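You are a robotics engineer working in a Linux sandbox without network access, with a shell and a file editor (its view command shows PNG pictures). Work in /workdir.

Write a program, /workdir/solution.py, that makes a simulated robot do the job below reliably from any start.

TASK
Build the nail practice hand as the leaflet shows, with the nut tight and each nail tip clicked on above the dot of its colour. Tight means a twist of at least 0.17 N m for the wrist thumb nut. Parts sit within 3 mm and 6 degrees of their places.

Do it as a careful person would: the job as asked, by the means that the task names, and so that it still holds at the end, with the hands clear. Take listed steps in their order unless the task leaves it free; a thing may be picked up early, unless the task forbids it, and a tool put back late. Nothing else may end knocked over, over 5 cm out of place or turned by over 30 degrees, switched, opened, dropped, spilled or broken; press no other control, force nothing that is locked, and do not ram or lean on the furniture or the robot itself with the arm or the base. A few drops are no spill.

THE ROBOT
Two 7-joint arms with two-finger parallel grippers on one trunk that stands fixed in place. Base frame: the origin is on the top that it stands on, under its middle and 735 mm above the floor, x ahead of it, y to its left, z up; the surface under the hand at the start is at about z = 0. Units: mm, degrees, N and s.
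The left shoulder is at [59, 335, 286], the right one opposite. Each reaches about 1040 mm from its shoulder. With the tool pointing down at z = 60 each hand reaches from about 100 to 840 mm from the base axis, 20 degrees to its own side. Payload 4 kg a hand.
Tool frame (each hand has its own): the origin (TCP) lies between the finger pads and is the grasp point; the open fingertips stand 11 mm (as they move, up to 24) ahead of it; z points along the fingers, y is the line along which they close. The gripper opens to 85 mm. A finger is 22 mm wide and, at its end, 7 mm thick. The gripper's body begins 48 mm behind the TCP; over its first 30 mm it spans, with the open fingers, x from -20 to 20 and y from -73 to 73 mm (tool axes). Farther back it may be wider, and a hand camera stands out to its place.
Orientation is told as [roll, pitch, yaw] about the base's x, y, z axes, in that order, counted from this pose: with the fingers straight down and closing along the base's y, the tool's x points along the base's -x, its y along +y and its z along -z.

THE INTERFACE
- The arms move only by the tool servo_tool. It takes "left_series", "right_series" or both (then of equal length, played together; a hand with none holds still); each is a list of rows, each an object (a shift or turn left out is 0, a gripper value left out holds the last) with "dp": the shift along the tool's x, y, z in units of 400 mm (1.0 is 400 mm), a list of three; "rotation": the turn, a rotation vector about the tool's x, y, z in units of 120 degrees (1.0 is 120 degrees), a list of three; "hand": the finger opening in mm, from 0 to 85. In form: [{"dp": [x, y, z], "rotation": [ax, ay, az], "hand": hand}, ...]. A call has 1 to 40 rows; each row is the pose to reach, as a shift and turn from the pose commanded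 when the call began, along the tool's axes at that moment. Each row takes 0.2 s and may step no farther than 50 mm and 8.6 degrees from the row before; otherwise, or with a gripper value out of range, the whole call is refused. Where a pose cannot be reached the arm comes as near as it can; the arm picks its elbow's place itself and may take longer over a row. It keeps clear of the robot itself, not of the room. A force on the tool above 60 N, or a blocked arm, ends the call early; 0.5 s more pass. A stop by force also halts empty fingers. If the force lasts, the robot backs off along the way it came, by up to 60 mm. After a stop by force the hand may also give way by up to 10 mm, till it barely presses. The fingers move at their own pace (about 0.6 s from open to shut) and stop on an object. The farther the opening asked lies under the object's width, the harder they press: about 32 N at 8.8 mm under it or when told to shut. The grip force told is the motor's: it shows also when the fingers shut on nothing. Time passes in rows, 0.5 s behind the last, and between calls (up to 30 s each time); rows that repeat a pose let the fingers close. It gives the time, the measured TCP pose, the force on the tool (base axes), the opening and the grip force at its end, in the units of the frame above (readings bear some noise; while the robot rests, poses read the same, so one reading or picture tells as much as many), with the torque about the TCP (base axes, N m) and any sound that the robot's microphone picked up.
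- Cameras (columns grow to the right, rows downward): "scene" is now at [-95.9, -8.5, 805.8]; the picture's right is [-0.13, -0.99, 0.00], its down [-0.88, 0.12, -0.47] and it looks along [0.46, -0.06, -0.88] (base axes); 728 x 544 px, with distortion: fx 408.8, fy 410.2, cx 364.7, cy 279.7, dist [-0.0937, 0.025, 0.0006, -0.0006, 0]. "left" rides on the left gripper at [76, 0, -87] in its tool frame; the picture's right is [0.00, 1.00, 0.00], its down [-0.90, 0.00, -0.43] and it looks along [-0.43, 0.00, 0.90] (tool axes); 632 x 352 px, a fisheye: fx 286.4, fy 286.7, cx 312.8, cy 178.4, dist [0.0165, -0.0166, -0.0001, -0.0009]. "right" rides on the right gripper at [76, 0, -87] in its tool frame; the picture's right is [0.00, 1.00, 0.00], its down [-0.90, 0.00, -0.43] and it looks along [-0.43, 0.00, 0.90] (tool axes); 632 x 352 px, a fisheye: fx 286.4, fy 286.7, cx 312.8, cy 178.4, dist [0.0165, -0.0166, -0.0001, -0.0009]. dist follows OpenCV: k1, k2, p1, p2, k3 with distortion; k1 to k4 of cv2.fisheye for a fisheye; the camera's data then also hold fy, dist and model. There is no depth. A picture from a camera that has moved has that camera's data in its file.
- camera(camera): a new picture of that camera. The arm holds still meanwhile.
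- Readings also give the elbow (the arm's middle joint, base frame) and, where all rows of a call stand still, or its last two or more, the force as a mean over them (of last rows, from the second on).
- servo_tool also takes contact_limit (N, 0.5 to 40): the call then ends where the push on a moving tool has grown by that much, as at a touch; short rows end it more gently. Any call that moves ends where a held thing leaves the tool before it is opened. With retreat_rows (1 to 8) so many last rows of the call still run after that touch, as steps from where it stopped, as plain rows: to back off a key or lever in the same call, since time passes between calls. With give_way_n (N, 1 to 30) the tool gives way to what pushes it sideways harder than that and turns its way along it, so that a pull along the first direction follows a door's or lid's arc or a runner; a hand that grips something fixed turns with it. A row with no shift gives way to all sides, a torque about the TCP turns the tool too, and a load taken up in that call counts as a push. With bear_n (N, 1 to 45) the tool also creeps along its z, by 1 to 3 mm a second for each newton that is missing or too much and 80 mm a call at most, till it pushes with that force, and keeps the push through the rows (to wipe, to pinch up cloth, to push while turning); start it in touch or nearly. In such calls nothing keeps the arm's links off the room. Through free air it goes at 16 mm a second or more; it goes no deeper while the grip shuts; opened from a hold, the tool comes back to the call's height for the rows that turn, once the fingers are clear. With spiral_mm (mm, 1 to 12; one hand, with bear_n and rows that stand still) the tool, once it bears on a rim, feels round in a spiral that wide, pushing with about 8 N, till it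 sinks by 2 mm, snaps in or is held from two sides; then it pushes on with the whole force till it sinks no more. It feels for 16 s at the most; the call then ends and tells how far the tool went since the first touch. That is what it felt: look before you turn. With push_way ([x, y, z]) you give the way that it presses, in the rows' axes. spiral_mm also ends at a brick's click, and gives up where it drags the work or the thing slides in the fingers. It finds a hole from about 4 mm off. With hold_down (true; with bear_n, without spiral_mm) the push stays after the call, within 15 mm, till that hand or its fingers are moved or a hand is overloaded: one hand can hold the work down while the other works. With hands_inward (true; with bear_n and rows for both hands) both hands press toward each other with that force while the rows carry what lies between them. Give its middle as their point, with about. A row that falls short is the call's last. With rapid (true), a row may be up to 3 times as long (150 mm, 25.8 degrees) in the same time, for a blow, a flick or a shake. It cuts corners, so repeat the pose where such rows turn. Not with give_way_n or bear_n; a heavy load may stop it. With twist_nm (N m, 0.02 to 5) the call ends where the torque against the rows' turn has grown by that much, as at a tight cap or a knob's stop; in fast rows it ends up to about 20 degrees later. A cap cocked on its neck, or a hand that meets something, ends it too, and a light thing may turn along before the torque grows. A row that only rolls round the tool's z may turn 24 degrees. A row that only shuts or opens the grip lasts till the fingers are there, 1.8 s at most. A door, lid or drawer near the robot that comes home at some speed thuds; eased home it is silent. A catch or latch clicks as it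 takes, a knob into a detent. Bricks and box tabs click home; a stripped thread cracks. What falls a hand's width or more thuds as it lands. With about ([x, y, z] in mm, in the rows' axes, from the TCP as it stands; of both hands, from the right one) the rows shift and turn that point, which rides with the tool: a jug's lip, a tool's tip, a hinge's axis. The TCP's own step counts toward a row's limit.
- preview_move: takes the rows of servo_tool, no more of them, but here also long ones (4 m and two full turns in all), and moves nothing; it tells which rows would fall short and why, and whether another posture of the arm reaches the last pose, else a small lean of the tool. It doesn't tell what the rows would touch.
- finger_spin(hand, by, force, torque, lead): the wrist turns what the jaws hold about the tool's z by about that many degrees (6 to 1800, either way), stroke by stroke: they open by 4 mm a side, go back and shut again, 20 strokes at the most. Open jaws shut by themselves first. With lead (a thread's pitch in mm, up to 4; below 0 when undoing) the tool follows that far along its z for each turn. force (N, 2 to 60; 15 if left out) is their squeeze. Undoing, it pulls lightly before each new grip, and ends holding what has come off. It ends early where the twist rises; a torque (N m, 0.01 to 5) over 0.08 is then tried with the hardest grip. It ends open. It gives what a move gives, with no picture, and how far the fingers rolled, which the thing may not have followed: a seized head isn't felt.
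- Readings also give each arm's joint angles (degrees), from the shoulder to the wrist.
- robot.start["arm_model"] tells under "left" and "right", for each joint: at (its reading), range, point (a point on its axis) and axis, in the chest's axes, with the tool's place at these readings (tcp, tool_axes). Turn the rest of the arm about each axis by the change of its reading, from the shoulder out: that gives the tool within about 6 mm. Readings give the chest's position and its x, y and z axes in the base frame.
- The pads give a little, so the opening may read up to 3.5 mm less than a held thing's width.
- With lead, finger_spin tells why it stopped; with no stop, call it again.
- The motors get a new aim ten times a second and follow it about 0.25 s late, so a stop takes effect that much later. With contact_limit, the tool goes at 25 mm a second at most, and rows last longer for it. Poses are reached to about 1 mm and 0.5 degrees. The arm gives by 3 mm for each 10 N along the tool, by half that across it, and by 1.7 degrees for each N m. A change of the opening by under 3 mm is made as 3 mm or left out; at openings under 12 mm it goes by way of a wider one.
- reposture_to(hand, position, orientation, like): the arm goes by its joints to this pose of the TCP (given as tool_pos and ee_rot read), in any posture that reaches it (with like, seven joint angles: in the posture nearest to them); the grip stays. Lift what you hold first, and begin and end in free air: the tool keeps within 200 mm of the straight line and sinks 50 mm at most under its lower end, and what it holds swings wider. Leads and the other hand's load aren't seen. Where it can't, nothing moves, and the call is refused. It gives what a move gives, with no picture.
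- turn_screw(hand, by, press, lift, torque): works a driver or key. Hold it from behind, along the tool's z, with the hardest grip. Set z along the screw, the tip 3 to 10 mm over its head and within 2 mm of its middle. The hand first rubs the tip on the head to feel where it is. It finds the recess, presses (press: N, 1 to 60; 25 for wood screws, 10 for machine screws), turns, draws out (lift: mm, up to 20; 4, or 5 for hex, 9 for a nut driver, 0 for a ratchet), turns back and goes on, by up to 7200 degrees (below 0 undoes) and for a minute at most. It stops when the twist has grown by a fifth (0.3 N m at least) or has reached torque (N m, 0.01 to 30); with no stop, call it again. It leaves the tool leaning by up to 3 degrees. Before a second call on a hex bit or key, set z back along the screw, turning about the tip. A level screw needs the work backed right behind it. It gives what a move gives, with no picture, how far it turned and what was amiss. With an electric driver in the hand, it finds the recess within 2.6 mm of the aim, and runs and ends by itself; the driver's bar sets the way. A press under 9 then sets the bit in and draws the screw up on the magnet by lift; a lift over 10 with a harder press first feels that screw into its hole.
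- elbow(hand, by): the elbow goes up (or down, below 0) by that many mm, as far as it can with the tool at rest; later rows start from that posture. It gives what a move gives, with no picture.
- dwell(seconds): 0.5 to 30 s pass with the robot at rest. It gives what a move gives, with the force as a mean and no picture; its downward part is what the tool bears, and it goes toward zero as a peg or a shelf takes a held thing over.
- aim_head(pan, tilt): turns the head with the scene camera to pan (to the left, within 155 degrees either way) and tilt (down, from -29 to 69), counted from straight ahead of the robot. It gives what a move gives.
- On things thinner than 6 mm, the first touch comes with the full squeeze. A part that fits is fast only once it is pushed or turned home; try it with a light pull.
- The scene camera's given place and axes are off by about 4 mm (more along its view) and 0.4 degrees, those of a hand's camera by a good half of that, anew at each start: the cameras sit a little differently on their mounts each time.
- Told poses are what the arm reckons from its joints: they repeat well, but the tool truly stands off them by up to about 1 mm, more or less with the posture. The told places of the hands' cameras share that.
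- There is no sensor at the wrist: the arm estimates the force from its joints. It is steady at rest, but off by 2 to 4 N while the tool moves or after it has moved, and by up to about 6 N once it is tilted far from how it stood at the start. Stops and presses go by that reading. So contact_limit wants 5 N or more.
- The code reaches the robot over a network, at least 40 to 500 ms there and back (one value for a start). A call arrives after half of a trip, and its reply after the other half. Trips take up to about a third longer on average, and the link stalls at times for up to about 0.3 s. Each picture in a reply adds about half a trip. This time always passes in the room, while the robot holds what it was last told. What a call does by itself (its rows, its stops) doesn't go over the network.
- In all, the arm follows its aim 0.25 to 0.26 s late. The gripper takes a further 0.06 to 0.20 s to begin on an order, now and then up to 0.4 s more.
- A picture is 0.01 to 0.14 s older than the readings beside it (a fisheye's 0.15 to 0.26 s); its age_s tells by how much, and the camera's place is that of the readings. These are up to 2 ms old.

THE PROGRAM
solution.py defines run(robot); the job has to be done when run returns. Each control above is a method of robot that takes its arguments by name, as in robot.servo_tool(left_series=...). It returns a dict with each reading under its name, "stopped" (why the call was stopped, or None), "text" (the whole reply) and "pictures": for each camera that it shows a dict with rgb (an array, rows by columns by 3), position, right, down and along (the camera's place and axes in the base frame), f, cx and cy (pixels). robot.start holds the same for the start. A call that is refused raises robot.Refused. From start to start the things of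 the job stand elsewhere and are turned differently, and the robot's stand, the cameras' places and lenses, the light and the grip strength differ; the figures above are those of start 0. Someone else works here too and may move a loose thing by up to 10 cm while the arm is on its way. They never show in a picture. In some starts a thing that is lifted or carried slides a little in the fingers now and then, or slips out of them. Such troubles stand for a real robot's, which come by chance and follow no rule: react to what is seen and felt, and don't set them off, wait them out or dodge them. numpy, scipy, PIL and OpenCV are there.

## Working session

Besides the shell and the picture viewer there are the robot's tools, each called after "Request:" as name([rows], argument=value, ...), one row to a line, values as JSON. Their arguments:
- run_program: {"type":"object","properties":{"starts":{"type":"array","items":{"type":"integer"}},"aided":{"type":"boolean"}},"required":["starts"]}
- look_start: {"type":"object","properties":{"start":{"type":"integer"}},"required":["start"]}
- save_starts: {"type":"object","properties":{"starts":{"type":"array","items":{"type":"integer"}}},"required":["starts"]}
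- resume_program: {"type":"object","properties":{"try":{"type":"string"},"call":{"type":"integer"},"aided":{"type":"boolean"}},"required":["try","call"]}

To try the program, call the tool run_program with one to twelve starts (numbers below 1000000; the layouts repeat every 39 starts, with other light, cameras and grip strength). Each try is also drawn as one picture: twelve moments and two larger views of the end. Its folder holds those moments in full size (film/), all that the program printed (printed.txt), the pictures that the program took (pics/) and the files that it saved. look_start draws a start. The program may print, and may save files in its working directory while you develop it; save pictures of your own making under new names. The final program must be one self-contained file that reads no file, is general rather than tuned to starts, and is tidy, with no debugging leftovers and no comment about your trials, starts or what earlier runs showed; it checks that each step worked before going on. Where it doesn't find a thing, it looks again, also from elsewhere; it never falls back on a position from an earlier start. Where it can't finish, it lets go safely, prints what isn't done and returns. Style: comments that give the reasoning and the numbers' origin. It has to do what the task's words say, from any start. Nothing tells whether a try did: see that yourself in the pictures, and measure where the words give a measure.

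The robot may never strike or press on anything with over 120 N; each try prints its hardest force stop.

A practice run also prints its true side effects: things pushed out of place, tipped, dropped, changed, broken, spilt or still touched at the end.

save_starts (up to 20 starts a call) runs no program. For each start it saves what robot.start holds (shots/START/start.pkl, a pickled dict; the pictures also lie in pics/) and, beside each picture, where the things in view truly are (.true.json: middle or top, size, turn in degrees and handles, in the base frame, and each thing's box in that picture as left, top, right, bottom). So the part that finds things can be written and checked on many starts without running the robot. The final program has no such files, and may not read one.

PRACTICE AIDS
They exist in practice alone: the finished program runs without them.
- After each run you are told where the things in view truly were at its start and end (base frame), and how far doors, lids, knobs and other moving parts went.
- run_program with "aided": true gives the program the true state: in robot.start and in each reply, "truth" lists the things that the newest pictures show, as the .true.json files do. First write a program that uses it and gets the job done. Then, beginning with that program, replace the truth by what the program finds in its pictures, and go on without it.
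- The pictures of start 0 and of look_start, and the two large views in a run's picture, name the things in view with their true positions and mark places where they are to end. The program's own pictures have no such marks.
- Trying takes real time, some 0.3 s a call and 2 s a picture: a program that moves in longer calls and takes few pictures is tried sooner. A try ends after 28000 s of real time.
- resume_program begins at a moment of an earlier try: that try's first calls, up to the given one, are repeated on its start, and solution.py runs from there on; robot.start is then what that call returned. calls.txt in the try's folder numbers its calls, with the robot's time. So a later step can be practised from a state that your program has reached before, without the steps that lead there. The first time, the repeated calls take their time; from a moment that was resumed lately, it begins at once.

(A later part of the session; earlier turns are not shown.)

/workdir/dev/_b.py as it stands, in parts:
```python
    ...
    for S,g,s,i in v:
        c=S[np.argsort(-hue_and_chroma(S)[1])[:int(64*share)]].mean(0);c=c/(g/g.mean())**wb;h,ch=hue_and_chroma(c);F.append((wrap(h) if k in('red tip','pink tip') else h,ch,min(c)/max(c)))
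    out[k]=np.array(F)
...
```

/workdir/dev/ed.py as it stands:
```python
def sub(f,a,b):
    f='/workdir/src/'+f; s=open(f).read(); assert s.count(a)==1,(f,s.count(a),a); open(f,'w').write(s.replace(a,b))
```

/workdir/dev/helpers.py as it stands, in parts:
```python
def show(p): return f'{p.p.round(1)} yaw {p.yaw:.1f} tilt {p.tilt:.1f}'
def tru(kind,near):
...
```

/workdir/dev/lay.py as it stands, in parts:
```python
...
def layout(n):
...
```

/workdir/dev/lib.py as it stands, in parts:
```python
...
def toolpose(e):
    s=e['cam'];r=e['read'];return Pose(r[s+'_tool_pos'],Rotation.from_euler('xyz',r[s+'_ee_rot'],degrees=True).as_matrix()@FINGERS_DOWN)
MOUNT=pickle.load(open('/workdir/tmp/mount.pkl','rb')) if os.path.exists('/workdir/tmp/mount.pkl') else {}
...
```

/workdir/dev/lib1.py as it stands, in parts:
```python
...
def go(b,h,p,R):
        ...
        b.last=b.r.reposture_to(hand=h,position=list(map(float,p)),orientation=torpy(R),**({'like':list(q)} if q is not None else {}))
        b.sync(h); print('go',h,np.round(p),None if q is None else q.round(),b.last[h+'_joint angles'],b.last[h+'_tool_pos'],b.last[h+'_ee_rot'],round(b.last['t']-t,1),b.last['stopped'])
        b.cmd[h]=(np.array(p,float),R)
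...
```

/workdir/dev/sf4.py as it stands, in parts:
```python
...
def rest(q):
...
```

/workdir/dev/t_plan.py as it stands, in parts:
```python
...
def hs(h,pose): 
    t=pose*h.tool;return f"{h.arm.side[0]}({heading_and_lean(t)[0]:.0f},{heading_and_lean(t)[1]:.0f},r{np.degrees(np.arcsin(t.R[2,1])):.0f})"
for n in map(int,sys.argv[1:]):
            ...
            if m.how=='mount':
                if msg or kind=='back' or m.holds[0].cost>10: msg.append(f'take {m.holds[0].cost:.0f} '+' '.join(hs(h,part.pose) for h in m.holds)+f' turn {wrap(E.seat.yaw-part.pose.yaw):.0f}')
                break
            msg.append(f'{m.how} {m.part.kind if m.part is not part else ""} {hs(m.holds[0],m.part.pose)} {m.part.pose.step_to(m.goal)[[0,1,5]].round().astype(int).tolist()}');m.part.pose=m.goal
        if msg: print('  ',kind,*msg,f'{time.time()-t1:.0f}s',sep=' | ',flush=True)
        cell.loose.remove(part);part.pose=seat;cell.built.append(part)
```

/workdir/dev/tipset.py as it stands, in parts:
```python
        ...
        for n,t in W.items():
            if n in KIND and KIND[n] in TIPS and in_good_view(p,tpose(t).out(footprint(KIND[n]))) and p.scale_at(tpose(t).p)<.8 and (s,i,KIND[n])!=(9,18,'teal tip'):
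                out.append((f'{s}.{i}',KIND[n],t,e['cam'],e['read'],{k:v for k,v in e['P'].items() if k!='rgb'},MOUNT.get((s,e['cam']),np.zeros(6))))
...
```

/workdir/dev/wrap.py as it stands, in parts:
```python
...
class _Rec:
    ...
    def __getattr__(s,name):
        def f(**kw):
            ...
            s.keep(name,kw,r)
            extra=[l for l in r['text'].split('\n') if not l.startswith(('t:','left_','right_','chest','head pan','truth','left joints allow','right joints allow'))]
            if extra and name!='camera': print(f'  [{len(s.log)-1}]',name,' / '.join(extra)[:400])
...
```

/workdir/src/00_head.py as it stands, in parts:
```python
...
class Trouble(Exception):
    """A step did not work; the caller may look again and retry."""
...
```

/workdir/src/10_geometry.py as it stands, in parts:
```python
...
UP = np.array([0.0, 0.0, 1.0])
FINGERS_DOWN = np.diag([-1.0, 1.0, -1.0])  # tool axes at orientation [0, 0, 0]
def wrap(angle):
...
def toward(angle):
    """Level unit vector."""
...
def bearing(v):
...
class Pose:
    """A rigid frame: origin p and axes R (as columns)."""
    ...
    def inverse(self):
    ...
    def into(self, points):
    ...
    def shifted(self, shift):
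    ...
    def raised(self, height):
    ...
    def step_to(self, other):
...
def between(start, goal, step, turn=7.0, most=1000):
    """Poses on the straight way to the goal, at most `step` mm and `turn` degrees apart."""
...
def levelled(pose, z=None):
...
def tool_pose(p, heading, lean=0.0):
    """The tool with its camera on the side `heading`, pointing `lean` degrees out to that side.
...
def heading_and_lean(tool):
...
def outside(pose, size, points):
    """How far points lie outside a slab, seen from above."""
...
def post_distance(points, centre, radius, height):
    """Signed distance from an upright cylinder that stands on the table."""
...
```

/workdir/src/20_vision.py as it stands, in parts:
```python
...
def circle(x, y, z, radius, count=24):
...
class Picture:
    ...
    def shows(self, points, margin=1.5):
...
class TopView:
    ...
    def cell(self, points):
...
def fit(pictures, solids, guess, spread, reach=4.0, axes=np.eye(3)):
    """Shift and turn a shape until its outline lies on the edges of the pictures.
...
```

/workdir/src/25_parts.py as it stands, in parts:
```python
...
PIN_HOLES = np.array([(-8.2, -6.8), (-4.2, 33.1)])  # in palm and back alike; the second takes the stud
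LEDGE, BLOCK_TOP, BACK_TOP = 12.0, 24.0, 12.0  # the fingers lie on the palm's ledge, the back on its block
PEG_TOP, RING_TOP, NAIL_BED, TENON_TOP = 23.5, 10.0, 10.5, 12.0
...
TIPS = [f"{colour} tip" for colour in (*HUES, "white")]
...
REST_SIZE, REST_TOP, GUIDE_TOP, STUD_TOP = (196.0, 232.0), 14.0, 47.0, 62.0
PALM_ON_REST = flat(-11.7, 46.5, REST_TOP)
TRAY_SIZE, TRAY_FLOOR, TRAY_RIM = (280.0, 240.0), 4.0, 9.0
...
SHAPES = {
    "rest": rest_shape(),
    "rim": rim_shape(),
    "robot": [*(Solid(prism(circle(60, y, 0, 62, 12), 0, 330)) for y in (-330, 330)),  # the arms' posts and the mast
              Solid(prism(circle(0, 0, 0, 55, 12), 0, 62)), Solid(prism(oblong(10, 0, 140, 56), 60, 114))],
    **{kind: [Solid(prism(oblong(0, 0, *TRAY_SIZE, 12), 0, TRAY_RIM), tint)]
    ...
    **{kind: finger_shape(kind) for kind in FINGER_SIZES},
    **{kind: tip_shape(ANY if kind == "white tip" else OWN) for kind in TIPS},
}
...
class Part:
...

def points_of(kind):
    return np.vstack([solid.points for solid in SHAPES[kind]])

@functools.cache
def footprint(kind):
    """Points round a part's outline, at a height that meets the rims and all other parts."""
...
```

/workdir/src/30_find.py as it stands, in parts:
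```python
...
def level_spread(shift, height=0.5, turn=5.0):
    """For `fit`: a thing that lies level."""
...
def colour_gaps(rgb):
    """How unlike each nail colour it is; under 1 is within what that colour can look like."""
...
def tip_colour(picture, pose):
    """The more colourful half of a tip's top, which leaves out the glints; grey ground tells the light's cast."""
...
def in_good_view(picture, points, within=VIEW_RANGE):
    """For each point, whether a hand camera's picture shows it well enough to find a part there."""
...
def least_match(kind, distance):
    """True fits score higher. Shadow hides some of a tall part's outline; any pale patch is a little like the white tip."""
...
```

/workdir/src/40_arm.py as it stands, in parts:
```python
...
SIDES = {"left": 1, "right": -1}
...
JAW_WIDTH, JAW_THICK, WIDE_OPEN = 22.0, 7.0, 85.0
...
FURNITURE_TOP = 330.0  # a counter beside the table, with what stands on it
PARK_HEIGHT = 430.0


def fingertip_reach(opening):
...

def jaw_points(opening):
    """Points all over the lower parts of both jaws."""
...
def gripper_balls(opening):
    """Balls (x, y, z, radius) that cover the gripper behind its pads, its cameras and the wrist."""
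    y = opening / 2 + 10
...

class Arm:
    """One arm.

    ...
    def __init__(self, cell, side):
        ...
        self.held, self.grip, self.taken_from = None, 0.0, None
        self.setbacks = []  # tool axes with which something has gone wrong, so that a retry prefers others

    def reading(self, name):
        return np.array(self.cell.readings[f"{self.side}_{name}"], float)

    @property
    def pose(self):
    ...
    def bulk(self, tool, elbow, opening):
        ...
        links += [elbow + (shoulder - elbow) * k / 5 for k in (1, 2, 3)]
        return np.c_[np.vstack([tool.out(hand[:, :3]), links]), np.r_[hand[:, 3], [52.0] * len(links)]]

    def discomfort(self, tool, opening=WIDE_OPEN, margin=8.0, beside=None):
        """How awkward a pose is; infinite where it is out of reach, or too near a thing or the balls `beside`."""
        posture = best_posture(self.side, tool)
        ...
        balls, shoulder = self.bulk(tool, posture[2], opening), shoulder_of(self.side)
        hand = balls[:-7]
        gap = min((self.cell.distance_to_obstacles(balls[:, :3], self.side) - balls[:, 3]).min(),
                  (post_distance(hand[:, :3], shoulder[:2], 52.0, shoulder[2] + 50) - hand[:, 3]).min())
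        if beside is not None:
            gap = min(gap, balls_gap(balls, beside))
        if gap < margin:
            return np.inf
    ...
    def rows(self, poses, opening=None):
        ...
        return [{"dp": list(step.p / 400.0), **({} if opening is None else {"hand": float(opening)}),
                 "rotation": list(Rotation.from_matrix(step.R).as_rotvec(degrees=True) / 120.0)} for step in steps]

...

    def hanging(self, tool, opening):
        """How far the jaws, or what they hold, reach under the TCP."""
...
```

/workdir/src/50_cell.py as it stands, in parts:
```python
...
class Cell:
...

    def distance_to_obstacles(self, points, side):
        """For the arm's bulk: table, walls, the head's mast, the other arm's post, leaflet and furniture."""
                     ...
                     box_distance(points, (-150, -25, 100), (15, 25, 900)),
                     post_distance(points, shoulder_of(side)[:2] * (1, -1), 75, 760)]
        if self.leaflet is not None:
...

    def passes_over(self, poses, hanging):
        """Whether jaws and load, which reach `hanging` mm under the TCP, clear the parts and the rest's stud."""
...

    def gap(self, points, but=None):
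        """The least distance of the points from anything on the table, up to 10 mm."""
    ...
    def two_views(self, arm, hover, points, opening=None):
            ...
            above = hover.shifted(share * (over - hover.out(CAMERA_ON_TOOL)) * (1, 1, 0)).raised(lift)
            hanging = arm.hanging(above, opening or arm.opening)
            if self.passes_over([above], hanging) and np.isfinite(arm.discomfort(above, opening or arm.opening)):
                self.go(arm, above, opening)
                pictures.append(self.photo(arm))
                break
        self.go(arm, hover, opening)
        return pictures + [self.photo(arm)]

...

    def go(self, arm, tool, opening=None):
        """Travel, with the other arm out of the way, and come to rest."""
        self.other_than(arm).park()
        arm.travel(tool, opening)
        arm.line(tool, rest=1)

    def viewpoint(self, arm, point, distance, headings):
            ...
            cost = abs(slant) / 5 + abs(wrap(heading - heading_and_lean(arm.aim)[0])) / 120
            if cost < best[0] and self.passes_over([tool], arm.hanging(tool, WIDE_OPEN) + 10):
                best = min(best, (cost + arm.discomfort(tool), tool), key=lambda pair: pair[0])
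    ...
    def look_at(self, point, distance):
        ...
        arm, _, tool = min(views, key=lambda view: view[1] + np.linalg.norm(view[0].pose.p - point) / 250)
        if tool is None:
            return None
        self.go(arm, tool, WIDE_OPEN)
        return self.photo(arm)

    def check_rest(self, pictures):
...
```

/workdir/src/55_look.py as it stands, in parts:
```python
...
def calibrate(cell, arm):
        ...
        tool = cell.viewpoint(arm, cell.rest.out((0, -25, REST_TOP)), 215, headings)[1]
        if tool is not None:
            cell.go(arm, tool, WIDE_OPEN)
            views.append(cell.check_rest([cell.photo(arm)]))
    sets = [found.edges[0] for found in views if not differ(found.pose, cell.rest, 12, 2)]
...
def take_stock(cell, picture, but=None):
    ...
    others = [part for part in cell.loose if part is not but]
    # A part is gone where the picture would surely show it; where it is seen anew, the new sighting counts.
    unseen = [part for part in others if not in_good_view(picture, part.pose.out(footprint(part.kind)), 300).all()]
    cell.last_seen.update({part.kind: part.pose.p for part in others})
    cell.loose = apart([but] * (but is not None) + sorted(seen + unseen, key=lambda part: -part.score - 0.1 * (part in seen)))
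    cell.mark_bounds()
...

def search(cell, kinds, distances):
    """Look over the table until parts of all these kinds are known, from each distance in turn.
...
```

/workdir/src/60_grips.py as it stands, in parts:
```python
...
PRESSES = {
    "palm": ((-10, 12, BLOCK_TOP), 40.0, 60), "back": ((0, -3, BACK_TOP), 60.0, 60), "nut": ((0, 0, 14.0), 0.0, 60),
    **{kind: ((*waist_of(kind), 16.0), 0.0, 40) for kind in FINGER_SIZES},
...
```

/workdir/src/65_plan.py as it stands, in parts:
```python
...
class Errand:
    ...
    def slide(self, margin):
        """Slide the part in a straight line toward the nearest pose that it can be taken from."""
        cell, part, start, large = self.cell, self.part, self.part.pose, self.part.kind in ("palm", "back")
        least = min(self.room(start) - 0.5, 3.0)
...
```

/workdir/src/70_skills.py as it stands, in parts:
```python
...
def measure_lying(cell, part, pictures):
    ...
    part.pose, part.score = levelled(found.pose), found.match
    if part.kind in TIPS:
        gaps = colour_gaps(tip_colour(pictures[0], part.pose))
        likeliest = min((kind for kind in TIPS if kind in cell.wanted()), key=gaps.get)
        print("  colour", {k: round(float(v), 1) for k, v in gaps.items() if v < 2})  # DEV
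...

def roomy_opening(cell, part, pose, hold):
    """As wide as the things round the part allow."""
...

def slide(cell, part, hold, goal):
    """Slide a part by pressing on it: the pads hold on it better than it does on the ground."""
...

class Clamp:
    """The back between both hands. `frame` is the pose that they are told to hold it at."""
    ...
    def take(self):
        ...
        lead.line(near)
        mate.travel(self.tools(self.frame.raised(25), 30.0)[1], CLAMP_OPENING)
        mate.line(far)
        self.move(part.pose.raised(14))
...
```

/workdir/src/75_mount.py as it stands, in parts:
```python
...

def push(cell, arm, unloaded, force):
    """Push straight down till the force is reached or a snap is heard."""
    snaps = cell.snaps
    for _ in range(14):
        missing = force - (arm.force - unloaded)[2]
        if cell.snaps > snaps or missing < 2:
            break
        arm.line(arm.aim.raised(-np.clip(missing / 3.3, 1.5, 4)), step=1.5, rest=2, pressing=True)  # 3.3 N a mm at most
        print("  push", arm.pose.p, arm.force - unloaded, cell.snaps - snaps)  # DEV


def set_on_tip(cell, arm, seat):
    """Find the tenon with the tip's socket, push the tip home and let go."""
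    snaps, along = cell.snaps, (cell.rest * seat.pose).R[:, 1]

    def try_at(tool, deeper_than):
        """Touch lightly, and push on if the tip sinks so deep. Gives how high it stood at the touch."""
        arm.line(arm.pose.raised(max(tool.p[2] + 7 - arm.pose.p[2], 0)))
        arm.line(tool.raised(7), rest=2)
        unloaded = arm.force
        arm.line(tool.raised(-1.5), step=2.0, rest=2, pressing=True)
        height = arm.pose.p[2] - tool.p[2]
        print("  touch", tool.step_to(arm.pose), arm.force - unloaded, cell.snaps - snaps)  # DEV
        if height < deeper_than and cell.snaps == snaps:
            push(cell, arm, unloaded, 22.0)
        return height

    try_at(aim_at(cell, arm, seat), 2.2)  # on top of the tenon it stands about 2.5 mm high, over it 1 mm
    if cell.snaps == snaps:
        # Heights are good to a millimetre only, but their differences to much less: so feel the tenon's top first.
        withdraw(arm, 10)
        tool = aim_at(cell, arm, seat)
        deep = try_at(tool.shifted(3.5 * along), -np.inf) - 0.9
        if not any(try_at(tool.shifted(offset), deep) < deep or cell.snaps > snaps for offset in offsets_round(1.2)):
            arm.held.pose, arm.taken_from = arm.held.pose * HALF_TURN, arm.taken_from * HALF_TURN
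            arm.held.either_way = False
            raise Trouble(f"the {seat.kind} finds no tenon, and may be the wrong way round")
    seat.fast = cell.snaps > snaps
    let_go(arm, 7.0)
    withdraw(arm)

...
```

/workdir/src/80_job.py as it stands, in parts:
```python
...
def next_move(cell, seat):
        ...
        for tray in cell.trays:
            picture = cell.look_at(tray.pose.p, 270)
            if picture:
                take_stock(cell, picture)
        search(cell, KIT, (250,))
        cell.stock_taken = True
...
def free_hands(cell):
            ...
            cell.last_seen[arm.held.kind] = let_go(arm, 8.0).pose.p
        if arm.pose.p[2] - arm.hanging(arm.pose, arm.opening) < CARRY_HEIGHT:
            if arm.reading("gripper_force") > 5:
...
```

View /workdir/runs/019_start3/film.png

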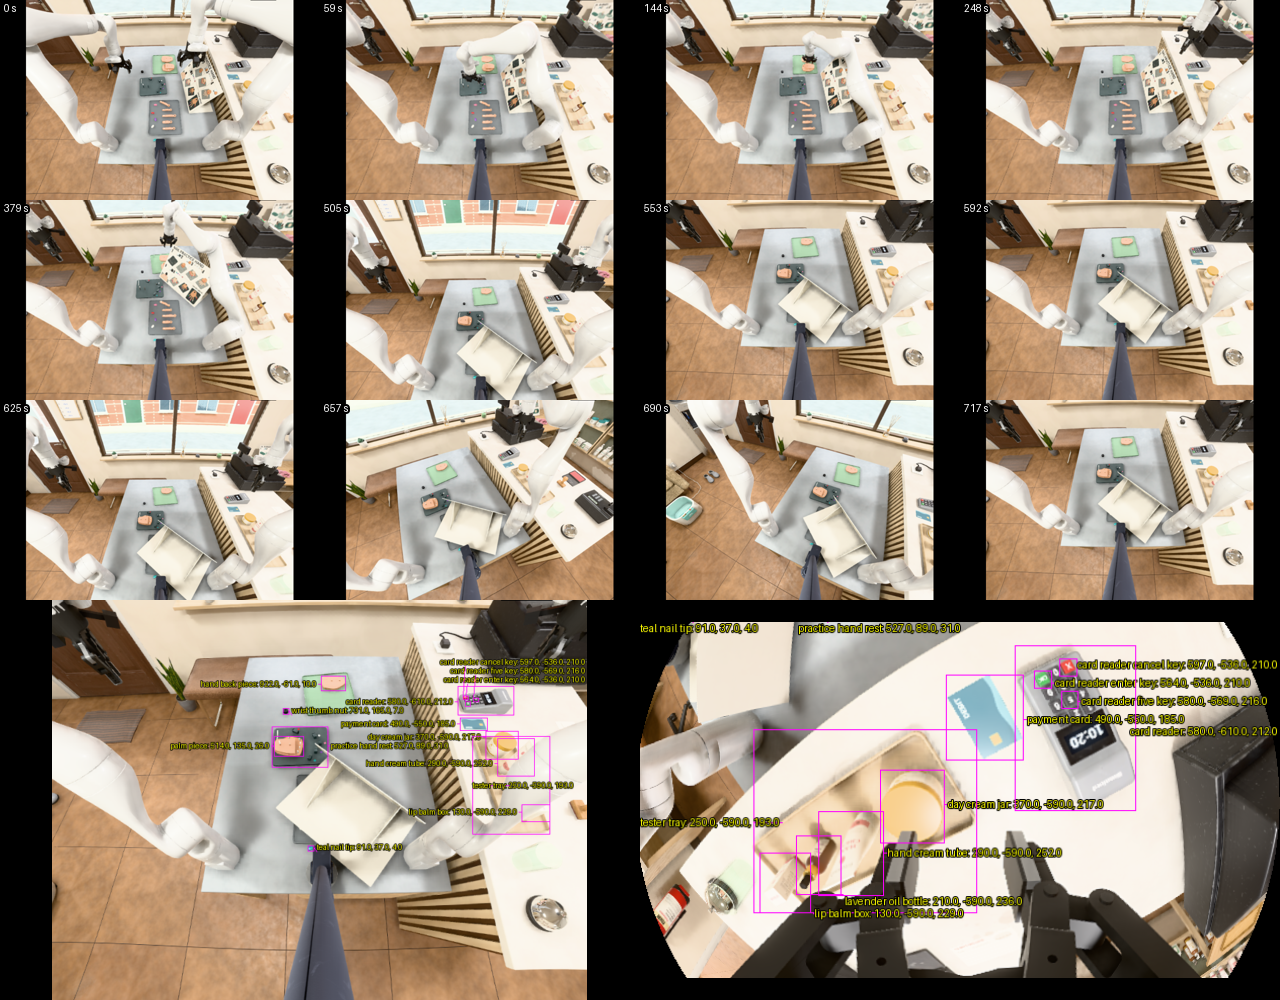

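```bash
cd /workdir; cp -r src tmp/src_bak_0215; cat > dev/_a.py <<'E'
from ed import sub
import re
f='/workdir/src/40_arm.py'; s=open(f).read()
a=s.index('    def hanging(self'); s=s[:a]+'''    def lowest(self, tool, *openings):
        """Height of the lowest point of the jaws and of what they hold."""
        points = [jaw_points(opening) for opening in openings]
        points += [self.held.pose.out(points_of(self.held.kind))] if self.held else []
        return tool.out(np.vstack(points))[:, 2].min()

    def route(self, goal, opening):
        """Rows that lead to the goal clear of everything; None if there are none."""
        start, posture, other = self.aim, best_posture(self.side, goal), self.cell.other_than(self)
        if posture is None:
            return None
        beside = None if other.is_parked else other.bulk(other.pose, other.reading("elbow"), other.opening)

        def leg(first, last):
            poses = []
            for place in np.linspace(first, last, int(np.linalg.norm((last - first) / SWEEP_STEP)) + 2):
                pose = from_sweep(self.side, place)
                pose = pose.raised(max(self.cell.passing_height(pose.p) - self.lowest(pose, opening, self.opening), 0))
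                # The ends may be tight, but in between there is room for the arm's cutting of corners.
                margin = min(3 + 0.15 * min(np.linalg.norm(pose.p - end.p) for end in (start, goal)), 20)
                if poses and np.isinf(self.discomfort(pose, opening, margin, beside)):
                    return None
                poses.append(pose)
            return poses

        places = connect(to_sweep(self.side, start, self.reading("joint angles")), to_sweep(self.side, goal, posture[1]), leg)
        if places is None:
            return None
        corners = [start, *itertools.chain(*(leg(a, b) for a, b in zip(places, places[1:]))), goal]
        return [row for a, b in zip(corners, corners[1:]) for row in between(a, b, 42.0, 8.0)]

    def travel(self, goal, opening=None):
        """Go anywhere. Gives whether the arm got there."""
        rows = self.route(goal, self.opening if opening is None else opening)
        if rows is None: print("NO ROUTE", self.side, self.pose.p, heading_and_lean(self.pose), goal.p, heading_and_lean(goal))  # DEV
        if rows is None:
            return False
        for k in range(0, len(rows), 16):  # in pieces, so that an arm which strays from the route goes no farther
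            stopped = self.follow(rows[k:k + 16], opening=opening)
            if stopped:
                raise Trouble(f"the {self.side} arm was stopped on its way: {stopped}")
            if np.linalg.norm(self.pose.p - rows[k:k + 16][-1].p) > 15:
                print("STRAYED", self.side, self.pose.p, rows[k:k + 16][-1].p, self.reading("joint angles"))  # DEV
                return False
            self.raise_elbow()
        self.line(goal, rest=1)
        off = self.pose.step_to(goal)
        return np.linalg.norm(off[:3]) < 5 and np.linalg.norm(off[3:]) < 3

    def raise_elbow(self):
        """The elbow drifts round the shoulder-wrist line as the hand turns; bring it back on top."""
        shoulder = shoulder_of(self.side)
        axis = wrist_of(self.pose) - shoulder
        axis /= np.linalg.norm(axis)
        out = self.reading("elbow") - shoulder
        out -= (out @ axis) * axis
        highest = np.linalg.norm(out) * np.hypot(axis[0], axis[1])
        if out[2] < np.cos(np.radians(50)) * highest and highest - out[2] > 40:
            print("elbow", self.side, self.reading("joint angles"))  # DEV
            self.command("elbow", by=0.95 * highest - out[2])
            print("  ->", self.reading("joint angles"))  # DEV

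    @property
    def is_parked(self):
        return np.linalg.norm(self.pose.p - self.parking.p) < 20

    def park(self):
        if self.is_parked:
            return
        if not self.travel(self.parking):
            self.line(self.pose.raised(max(PARK_HEIGHT - self.pose.p[2], 0)))
        joints = best_posture(self.side, self.parking)[1]
        if not self.is_parked or np.abs(self.reading("joint angles") - joints).max() > 80:
            # A move by the joints isn't checked against the room and may dip by 50 mm, so only up high.
            if self.pose.p[2] < FURNITURE_TOP + 50:
                raise Trouble(f"the {self.side} arm finds no way out")
            print("REPOSTURE", self.side, self.pose.p, self.reading("joint angles"))  # DEV
            angles = Rotation.from_matrix(self.parking.R @ FINGERS_DOWN).as_euler("xyz", degrees=True)
            self.command("reposture_to", position=list(self.parking.p), orientation=list(angles), like=list(joints))
'''
open(f,'w').write(s)
sub('40_arm.py','''PARK_HEIGHT = 430.0
''','''PARK_HEIGHT = 430.0
SWEEP_STEP = np.array([36.0, 4.0, 36.0, 7.0, 7.0, 7.0])  # about one row's worth of each number of `to_sweep`
''')
sub('40_arm.py','def jaw_points(opening):','@functools.cache\ndef jaw_points(opening):')
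sub('40_arm.py','''class Arm:
''','''def to_sweep(side, tool, joints):
    """A pose as the wrist's radius, bearing and height round the shoulder, and the hand's roll, pitch and spin.

    Straight lines in these numbers keep the wrist within reach, and the last joint off its stops:
    it can't turn right round, so it tells which whole turn the spin is counted in.
    """
    wrist = wrist_of(tool) - shoulder_of(side)
    roll, pitch, yaw = Rotation.from_matrix(tool.R @ FINGERS_DOWN).as_euler("xyz", degrees=True)
    spin = -SIDES[side] * joints[6]
    spin += wrap(yaw + 180 - bearing(wrist) - spin)
    return np.array([np.hypot(*wrist[:2]), bearing(wrist), wrist[2], roll, pitch, spin])


def from_sweep(side, place):
    radius, direction, height, roll, pitch, spin = place
    axes = Rotation.from_euler("xyz", (roll, pitch, direction + spin - 180), degrees=True).as_matrix() @ FINGERS_DOWN
    return Pose(shoulder_of(side) + radius * toward(direction) + height * UP + WRIST_TO_TCP * axes[:, 2], axes)


def connect(first, last, is_free):
    """Places from the first to the last with free legs between them, or None.

    Where the straight way is blocked, paths grow at random from both ends till two of them meet.
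    """
    chance, paths = np.random.default_rng(0), ([[first]], [[last]])
    head, tail = [first], [last]
    for k in range(1500):
        if is_free(head[-1], tail[0]):
            places = head + tail
            for place in places[1:-1]:  # cut the corners that can be cut
                at = next(i for i, each in enumerate(places) if each is place)
                if is_free(places[at - 1], places[at + 1]):
                    del places[at]
            return places
        own, others = paths[k % 2], paths[1 - k % 2]
        path = own[chance.integers(len(own))]
        place = path[-1] + SWEEP_STEP * (chance.normal(0, (2, 2, 2, 0.3, 1.5, 4)) + (0, 0, 1, 0, 0, 0))
        if is_free(path[-1], place) if own is paths[0] else is_free(place, path[-1]):
            own.append(path + [place])
            nearest = min(others, key=lambda other: np.linalg.norm((other[-1] - place) / SWEEP_STEP))
            head, tail = (own[-1], nearest[::-1]) if own is paths[0] else (nearest, own[-1][::-1])
    return None


class Arm:
''')
sub('40_arm.py','''retry prefers others
''','''retry prefers others
        # High and out to its own side, it is clear of the other arm and of the head's view.
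        place = shoulder_of(side) + 450 * toward(30 * SIDES[side])
        self.parking = tool_pose((*place[:2], PARK_HEIGHT), -60 * SIDES[side])
        self.parked_bulk = self.bulk(self.parking, best_posture(side, self.parking)[2], WIDE_OPEN)
''')
sub('40_arm.py','''        """How awkward a pose is; infinite where it is out of reach, or too near a thing or the balls `beside`."""''',
'''        """How awkward a pose is; infinite where it is out of reach, or too near a thing or the other arm.

        That arm is taken to be parked, unless `beside` gives its bulk.
        """''')
sub('40_arm.py','''        hand = balls[:-7]
        gap = min((self.cell.distance_to_obstacles(balls[:, :3], self.side) - balls[:, 3]).min(),
                  (post_distance(hand[:, :3], shoulder[:2], 52.0, shoulder[2] + 50) - hand[:, 3]).min())
        if beside is not None:
            gap = min(gap, balls_gap(balls, beside))
''','''        hand, body = balls[:-7], balls[2:]
        gap = min((self.cell.distance_to_room(balls[:, :3], self.side) - balls[:, 3]).min(),
                  (self.cell.distance_to_work(body[:, :3]) - body[:, 3]).min(),
                  (post_distance(hand[:, :3], shoulder[:2], 52.0, shoulder[2] + 50) - hand[:, 3]).min(),
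                  balls_gap(balls, self.cell.other_than(self).parked_bulk if beside is None else beside))
''')
sub('40_arm.py','''"""Balls (x, y, z, radius) that cover the gripper behind its pads, its cameras and the wrist."""''','''"""Balls (x, y, z, radius) that cover the two jaws behind their pads, the gripper, its cameras and the wrist."""''')
sub('40_arm.py','[52.0] * len(links)','[60.0] * len(links)')
sub('50_cell.py','def distance_to_obstacles','def distance_to_room')
sub('50_cell.py','post_distance(points, shoulder_of(side)[:2] * (1, -1), 75, 760)]','post_distance(points, shoulder_of(side)[:2] * (1, -1), 70, 400)]')
f='/workdir/src/50_cell.py'; s=open(f).read()
a=s.index('    def passes_over(self'); b=s.index('    def gap(self')
s=s[:a]+'''    def distance_to_work(self, points):
        """From the room that the finished hand and its nut take up."""
        if self.rest is None:
            return np.full(len(points), np.inf)
        palm, stud = (self.rest * PALM_ON_REST).out([(0, 0, 0), (*PIN_HOLES[1], 0)])[:, :2]
        return np.minimum(post_distance(points, palm, 60, REST_TOP + BLOCK_TOP + BACK_TOP),
                          post_distance(points, stud, 13, STUD_TOP + 3))

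    def passing_height(self, point):
        """Jaws and load travel at least so high: over the loose parts, and near the rest over its stud."""
        away = 0 if self.rest is None else outside(self.rest, REST_SIZE, point)
        return 6 + np.interp(away, [80, 160], [STUD_TOP, TRAY_FLOOR + PEG_TOP])

'''+s[b:]
open(f,'w').write(s)
sub('50_cell.py','''            hanging = arm.hanging(above, opening or arm.opening)
            if self.passes_over([above], hanging) and np.isfinite(arm.discomfort(above, opening or arm.opening)):
                self.go(arm, above, opening)
                pictures.append(self.photo(arm))
                break
        self.go(arm, hover, opening)
''','''            above = above.raised(max(self.passing_height(above.p) - arm.lowest(above, opening or arm.opening), 0))
            if np.isfinite(arm.discomfort(above, opening or arm.opening)) and self.reach(arm, above, opening):
                pictures.append(self.photo(arm))
                break
        self.go(arm, hover, opening)
''')
sub('50_cell.py','''    def go(self, arm, tool, opening=None):
        """Travel, with the other arm out of the way, and come to rest."""
        self.other_than(arm).park()
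        arm.travel(tool, opening)
        arm.line(tool, rest=1)
''','''    def reach(self, arm, tool, opening=None):
        """Travel, with the other arm out of the way. Gives whether the arm got there."""
        self.other_than(arm).park()
        return arm.travel(tool, opening)

    def go(self, arm, tool, opening=None):
        if not self.reach(arm, tool, opening):
            arm.setbacks.append(tool.R)
            raise Trouble(f"the {arm.side} arm finds no way to {tool.p.round()}")
''')
sub('50_cell.py','self.passes_over([tool], arm.hanging(tool, WIDE_OPEN) + 10)','arm.lowest(tool, WIDE_OPEN) > self.passing_height(tool.p) + 10')
sub('50_cell.py','''        if tool is None:
            return None
        self.go(arm, tool, WIDE_OPEN)
        return self.photo(arm)
''','''        return self.photo(arm) if tool and self.reach(arm, tool, WIDE_OPEN) else None
''')
sub('55_look.py','''        if tool is not None:
            cell.go(arm, tool, WIDE_OPEN)
''','''        if tool and cell.reach(arm, tool, WIDE_OPEN):
''')
sub('70_skills.py','''        mate.travel(self.tools(self.frame.raised(25), 30.0)[1], CLAMP_OPENING)
''','''        if not mate.travel(self.tools(self.frame.raised(25), 30.0)[1], CLAMP_OPENING):
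            raise Trouble(f"the {mate.side} arm finds no way to the back")
''')
sub('80_job.py','arm.pose.p[2] - arm.hanging(arm.pose, arm.opening) < CARRY_HEIGHT','arm.lowest(arm.pose, arm.opening) < CARRY_HEIGHT')
sub('25_parts.py','def points_of(kind):','@functools.cache\ndef points_of(kind):')
E
cd dev; python3 _a.py; cd ..; grep -n "hanging\|passes_over\|swing_to" src/*.py; python3 dev/undef.py
```

```text
undefined set()
unused {'tpose'} set()
```

```bash
cd /workdir; cat > dev/_a.py <<'E'
from ed import sub
f='/workdir/src/70_skills.py'; s=open(f).read()
a=s.index('def slide(cell'); b=s.index('class Clamp:')
s=s[:a]+'''def push(cell, arm, unloaded, force):
    """Push straight down till the force is reached or a snap is heard."""
    snaps = cell.snaps
    for _ in range(14):
        missing = force - (arm.force - unloaded)[2]
        if cell.snaps > snaps or missing < 2:
            break
        arm.line(arm.aim.raised(-np.clip(missing / 3.3, 1.5, 4)), step=1.5, rest=2, pressing=True)  # 3.3 N a mm at most
        print("  push", arm.pose.p, arm.force - unloaded, cell.snaps - snaps)  # DEV


def slide(cell, part, hold, goal):
    """Slide a part by pressing on it: the pads hold on it better than it does on the ground."""
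    arm = hold.arm
    locate(cell, part, hold, hold.width)
    start, top, goal = part.pose, part.pose * hold.tool, levelled(goal, part.pose.p[2])
    if lower(arm, top.raised(3)) > 2:
        raise Trouble(f"the jaws meet something over the {part.kind}")
    unloaded = arm.force
    arm.line(top.raised(-3 if part.kind in TIPS else -4), step=2.0, rest=2, pressing=True)  # the arm gives: some 5 N
    path = between(start, goal, 6.0, 2.0)
    if part.kind in LARGE:
        push(cell, arm, unloaded, 12.0)  # so that its own weight adds little to its friction
        if abs(wrap(goal.yaw - start.yaw)) > 0.3 * np.linalg.norm(goal.p - start.p):
            # On the spot the ground resists a turn more than the pads can, but hardly while the part goes in circles.
            path = [pose.shifted(np.clip(cell.gap(pose.out(footprint(part.kind)), but=part) - 2, 0, 7) * toward(45 * k))
                    for k, pose in enumerate(path)]
    print("  pressed", top.step_to(arm.pose), arm.force - unloaded)  # DEV
    pressed = start.inverse() * arm.aim
    rows = [pose * pressed for pose in path + [goal] * 3]
    for k in range(0, len(rows), 40):
        arm.follow(rows[k:k + 40], pressing=True)
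    print("  slid", start.step_to(goal), arm.force - unloaded)  # DEV
    withdraw(arm)
    part.pose = goal
    cell.forget(part)  # it may have lagged behind
    glance(cell, goal.p, 220)
    print("  now", show(goal), tru(part.kind, goal.p))  # DEV


'''+s[b:]
open(f,'w').write(s)
f='/workdir/src/75_mount.py'; s=open(f).read()
a=s.index('def push(cell'); b=s.index('def set_on_tip')
s=s[:a]+s[b:]
open(f,'w').write(s)
sub('25_parts.py','KIT = [','LARGE = ["palm", "back"]\nKIT = [')
sub('65_plan.py','self.part.kind in ("palm", "back")','self.part.kind in LARGE')
sub('60_grips.py','"palm": ((-10, 12, BLOCK_TOP), 40.0, 60), "back": ((0, -3, BACK_TOP), 60.0, 60)','"palm": ((-8, 14, BLOCK_TOP), 56.0, 60), "back": ((0, -3, BACK_TOP), 70.0, 60)')
sub('70_skills.py','''    if part.kind in TIPS:
        gaps = colour_gaps(tip_colour(pictures[0], part.pose))
''','''    clear = [picture for picture in pictures if picture.shows(part.pose.out(footprint(part.kind))).all()]
    if part.kind in TIPS and clear:
        gaps = colour_gaps(tip_colour(clear[0], part.pose))
''')
f='/workdir/src/55_look.py'; s=open(f).read()
a=s.index('def search(cell')
s=s[:a]+'''def glance(cell, point, distance):
    """Take stock round a point. Gives the picture, or None if no arm gets a view."""
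    picture = cell.look_at(point, distance)
    if picture:
        take_stock(cell, picture)
    return picture


def search(cell, kinds, distances):
    """Look over the table until parts of all these kinds are known, from each distance in turn.

    It begins where a part was seen last, or else at the tray that it belongs in.
    """
    grid = np.array([(x, y, 0.0) for x in range(0, 1100, 30) for y in range(-600, 800, 30)])
    grid = grid[(cell.beyond_bounds(grid) < -40) & (SHAPES["leaflet"][0].distance(cell.leaflet.into(grid + UP)) > 10)
                & np.all([solid.distance(grid + UP) > 10 for solid in SHAPES["robot"]], 0)]
    for distance in distances:
        unseen = grid
        while len(unseen):
            missing = list(Counter(kinds) - Counter(part.kind for part in cell.loose))
            if not missing:
                return
            centre = cell.last_seen.get(missing[0], cell.trays[missing[0] not in (*LARGE, "nut")].pose.p)
            odds, spans = 1 / (1 + (np.linalg.norm(unseen - centre, axis=1) / 120) ** 4), cdist(unseen, unseen)
            best = np.argmax(np.maximum(1 - spans / (0.5 * distance), 0) @ odds)
            print("search", missing, distance, unseen[best], len(unseen))  # DEV
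            picture = glance(cell, unseen[best], distance)
            done = spans[best] < 0.2 * distance  # this much has had the best view that there is
            if picture:  # farther out a point counts as seen with room for a part round it
                room = circle(0, 0, 0, 15 + np.ptp(points_of(missing[0])[:, 1]) / 4, 4)
                done |= np.all([in_good_view(picture, unseen + shift, 1.35 * distance) for shift in room], 0)
            unseen = unseen[~done]
'''
open(f,'w').write(s)
sub('55_look.py','''    # A part is gone where the picture would surely show it; where it is seen anew, the new sighting counts.
    unseen = [part for part in others if not in_good_view(picture, part.pose.out(footprint(part.kind)), 300).all()]
''','''    # A part is gone where the picture would surely show it; where it is seen anew, the new sighting counts.
    unseen = [part for part in others if not in_good_view(picture, part.pose.out(footprint(part.kind)), 300).all()
              or fit([picture], SHAPES[part.kind], part.pose, level_spread(2, 1, 3)).match > least_match(part.kind, 0) - 0.1]
''')
sub('80_job.py','''            picture = cell.look_at(tray.pose.p, 270)
            if picture:
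                take_stock(cell, picture)
''','''            glance(cell, tray.pose.p, 270)
''')
f='/workdir/dev/wrap.py'; s=open(f).read()
s=s.replace("'right joints allow'))]","'right joints allow')) and 'stops so far' not in l]")
open(f,'w').write(s)
E
cd dev; python3 _a.py; cd ..; python3 dev/undef.py; grep "stops so far" runs/019_start3/printed.txt | head -3 | cut -c1-400
cat > dev/t_route.py <<'E'
from lay import *
import sys
# kinematic stand-in for the robot: checks that plans and routes exist
class Kin:
    class Refused(Exception): pass
    def __init__(s,start): s.r={k:v for k,v in start.items() if k!='pictures'};s.r['text']='';s.r['stopped']=None;s.rows=0;s.calls=0;s.worst=99
    def servo_tool(s,**kw):
        s.calls+=1
        for arm in s.cell.arms:
            rows=kw.get(arm.side+'_series')
            if not rows: continue
            base=arm.aim;prev=base;s.rows+=len(rows);assert len(rows)<=40
            for r in rows:
                p=base*Pose(np.array(r['dp'])*400,Rotation.from_rotvec(np.array(r['rotation'])*120,degrees=True).as_matrix())
                d=prev.step_to(p);assert np.linalg.norm(d[:3])<=50 and np.linalg.norm(d[3:])<=8.6,d;prev=p
            s.put(arm,p,rows[-1].get('hand'))
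        return s.r
    def put(s,arm,p,hand=None):
        k=arm.side;s.r[k+'_tool_pos']=p.p;s.r[k+'_ee_rot']=Rotation.from_matrix(p.R@FINGERS_DOWN).as_euler('xyz',degrees=True)
        b=best_posture(k,p)
        if b: s.r[k+'_joint angles']=b[1];s.r[k+'_elbow']=b[2]
        if hand is not None: s.r[k+'_opening']=hand
    def elbow(s,**kw): return s.r
    def reposture_to(s,**kw): raise SystemExit('reposture')
def hs(h,pose):
    t=pose*h.tool;return f"{h.arm.side[0]}({heading_and_lean(t)[0]:.0f},{heading_and_lean(t)[1]:.0f},r{np.degrees(np.arcsin(t.R[2,1])):.0f})"
_connect=connect;STAT=[]
def connect(a,b,f):
    t=time.time();r=_connect(a,b,f);STAT.append((time.time()-t,len(r) if r else 0));return r
for n in map(int,sys.argv[1:]):
    cell=layout(n);K=cell.robot=Kin(cell.robot.start);K.cell=cell;cell.readings=K.r;cell.photo=lambda arm:None;STAT.clear()
    t0=time.time();print('==',n,len(cell.loose),flush=True);S=seats_for(['red tip','white tip','pink tip','purple tip','teal tip'])
    for arm in cell.arms: arm.line(arm.pose.raised(PARK_HEIGHT-arm.pose.p[2]))
    for arm in cell.arms: arm.park()
    for tray in cell.trays: cell.look_at(tray.pose.p,270)
    for seat in S:
        kind=seat.kind;c=[p for p in cell.loose if p.kind==kind]
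        if not c: cell.built.append(seat);continue
        part=c[0];msg=[];t1=time.time();E=Errand(cell,part,seat.pose)
        try:
          for k in range(8):
            for margin in (2.0,1.0,0.3):
                m=E.next_move(margin)
                if m: break
            if not m:
                for o in sorted((o for o in cell.loose if o is not part and np.linalg.norm(o.pose.p-part.pose.p)<280),key=lambda o:np.linalg.norm(o.pose.p-part.pose.p)):
                    m=Errand(cell,o,next(s for s in S if s.kind==o.kind).pose).stopover(1.0,part.pose.p)
                    if m: break
            if not m: msg.append('STUCK');break
            h=m.holds[0];arm=h.arm;p=m.part;op=min(h.width+(10 if m.how!='slide' and p.kind!='back' else 0),85)
            if m.how=='mount' and kind=='back':
                cell.two_views(arm,carry_poses(p.pose,E.seat)[-1]*h.tool,E.seat.out(seat.focus))
            if len(cell.two_views(arm,(p.pose*h.tool).raised(HOVER),p.pose.out(points_of(p.kind)),op))<2: msg.append('1view')
            if m.how=='mount':
                if msg or kind=='back' or h.cost>10: msg.append(f'take {h.cost:.0f} '+' '.join(hs(h,part.pose) for h in m.holds)+f' turn {wrap(E.seat.yaw-part.pose.yaw):.0f}')
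                if kind=='back':
                    C=Clamp(cell,p,m.holds);arm.line(C.tools(p.pose.raised(HOVER),7)[0])
                    if not C.arms[1].travel(C.tools(p.pose.raised(HOVER+25),30)[1],16): msg.append('MATE FAILS')
                    for a,t in zip(C.arms,C.tools(E.seat.raised(55),7)): K.put(a,t);a.aim=t
                else:
                    arm.held=Part(kind,h.tool.inverse());arm.grip=0
                    if len(cell.two_views(arm,levelled(E.seat,CARRY_HEIGHT)*h.tool,E.seat.out(seat.focus)))<2: msg.append('1view@seat')
                    arm.held=None;t=(E.seat*h.tool).raised(HOVER);K.put(arm,t);arm.aim=t
                break
            msg.append(f'{m.how} {p.kind if p is not part else ""} {hs(h,p.pose)} {p.pose.step_to(m.goal)[[0,1,5]].round().astype(int).tolist()}');p.pose=m.goal
            t=(m.goal*h.tool).raised(HOVER)
            if m.how=='carry': arm.held=Part(p.kind,h.tool.inverse());arm.grip=0;cell.go(arm,t);arm.held=None
            else: K.put(arm,t);arm.aim=t;cell.look_at(m.goal.p,220)
        except Trouble as e: msg.append('TROUBLE '+str(e));arm.held=None
        if msg: print('  ',kind,*msg,f'{time.time()-t1:.0f}s',sep=' | ',flush=True)
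        cell.loose.remove(part);cell.built.append(seat)
    print('   routes',len(STAT),'via',sum(k>2 for _,k in STAT),'fail',sum(k==0 for _,k in STAT),'max s %.1f'%max(STAT)[0],'rows',K.rows,'total %.0fs'%(time.time()-t0))
E
export OMP_NUM_THREADS=1 OPENBLAS_NUM_THREADS=1; cd dev; (timeout 550 python3 t_route.py 3 0 2 > ../tmp/r1.txt 2>&1 &  timeout 550 python3 t_route.py 10 1 4 5 > ../tmp/r2.txt 2>&1; wait); cat ../tmp/r1.txt ../tmp/r2.txt | cut -c1-250
```

```text
undefined set()
unused {'tpose'} set()
  [120] reposture_to stops so far: 1, the hardest at 93 N / stopped (right hand): the force on the tool passed its limit at 93 N (the readings are from after the stop); the commanded pose is now the measured one
  [121] servo_tool stops so far: 2, the hardest at 93 N / stopped in row 3 (right hand): the force on the tool passed its limit at 72 N (the readings are from after the stop); the commanded pose is now the measured one
  [122] servo_tool stops so far: 2, the hardest at 93 N
== 3 13
   | palm | slide  r(-13,20,r0) [0, 0, 30] | take 7 l(122,-30,r0) turn 152 | 1s
   | back | slide  r(47,50,r0) [-130, 39, -90] | take 2 r(77,20,r0) l(77,-0,r20) turn -88 | 9s
   | teal tip | 1view | slide  r(37,-30,r0) [0, 48, 0] | 1view | take 2 r(112,0,r0) turn -44 | 2s
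Traceback (most recent call last):
  File "/workdir/dev/t_route.py", line 72, in <module>
    print('   routes',len(STAT),'via',sum(k>2 for _,k in STAT),'fail',sum(k==0 for _,k in STAT),'max s %.1f'%max(STAT)[0],'rows',K.rows,'total %.0fs'%(time.time()-t0))
                                                                                                             ~~~^^^^^^
ValueError: max() iterable argument is empty
== 10 13
   | back | slide  l(-88,0,r0) [-39, -78, 0] | take 2 r(77,20,r0) l(77,-10,r0) turn -3 | 3s
   | nut | 1view | carry  l(30,-30,r0) [169, 80, 2] | take 1 l(-148,0,r0) turn 147 | 3s
   | pink tip | slide  l(157,0,r0) [18, 0, 0] | take 1 r(67,0,r0) turn 118 | 3s
   | teal tip | 1view | slide  l(40,0,r0) [-12, 12, 0] | take 4 l(130,-20,r0) turn -157 | 2s
Traceback (most recent call last):
  File "/workdir/dev/t_route.py", line 72, in <module>
    print('   routes',len(STAT),'via',sum(k>2 for _,k in STAT),'fail',sum(k==0 for _,k in STAT),'max s %.1f'%max(STAT)[0],'rows',K.rows,'total %.0fs'%(time.time()-t0))
                                                                                                             ~~~^^^^^^
ValueError: max() iterable argument is empty
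```

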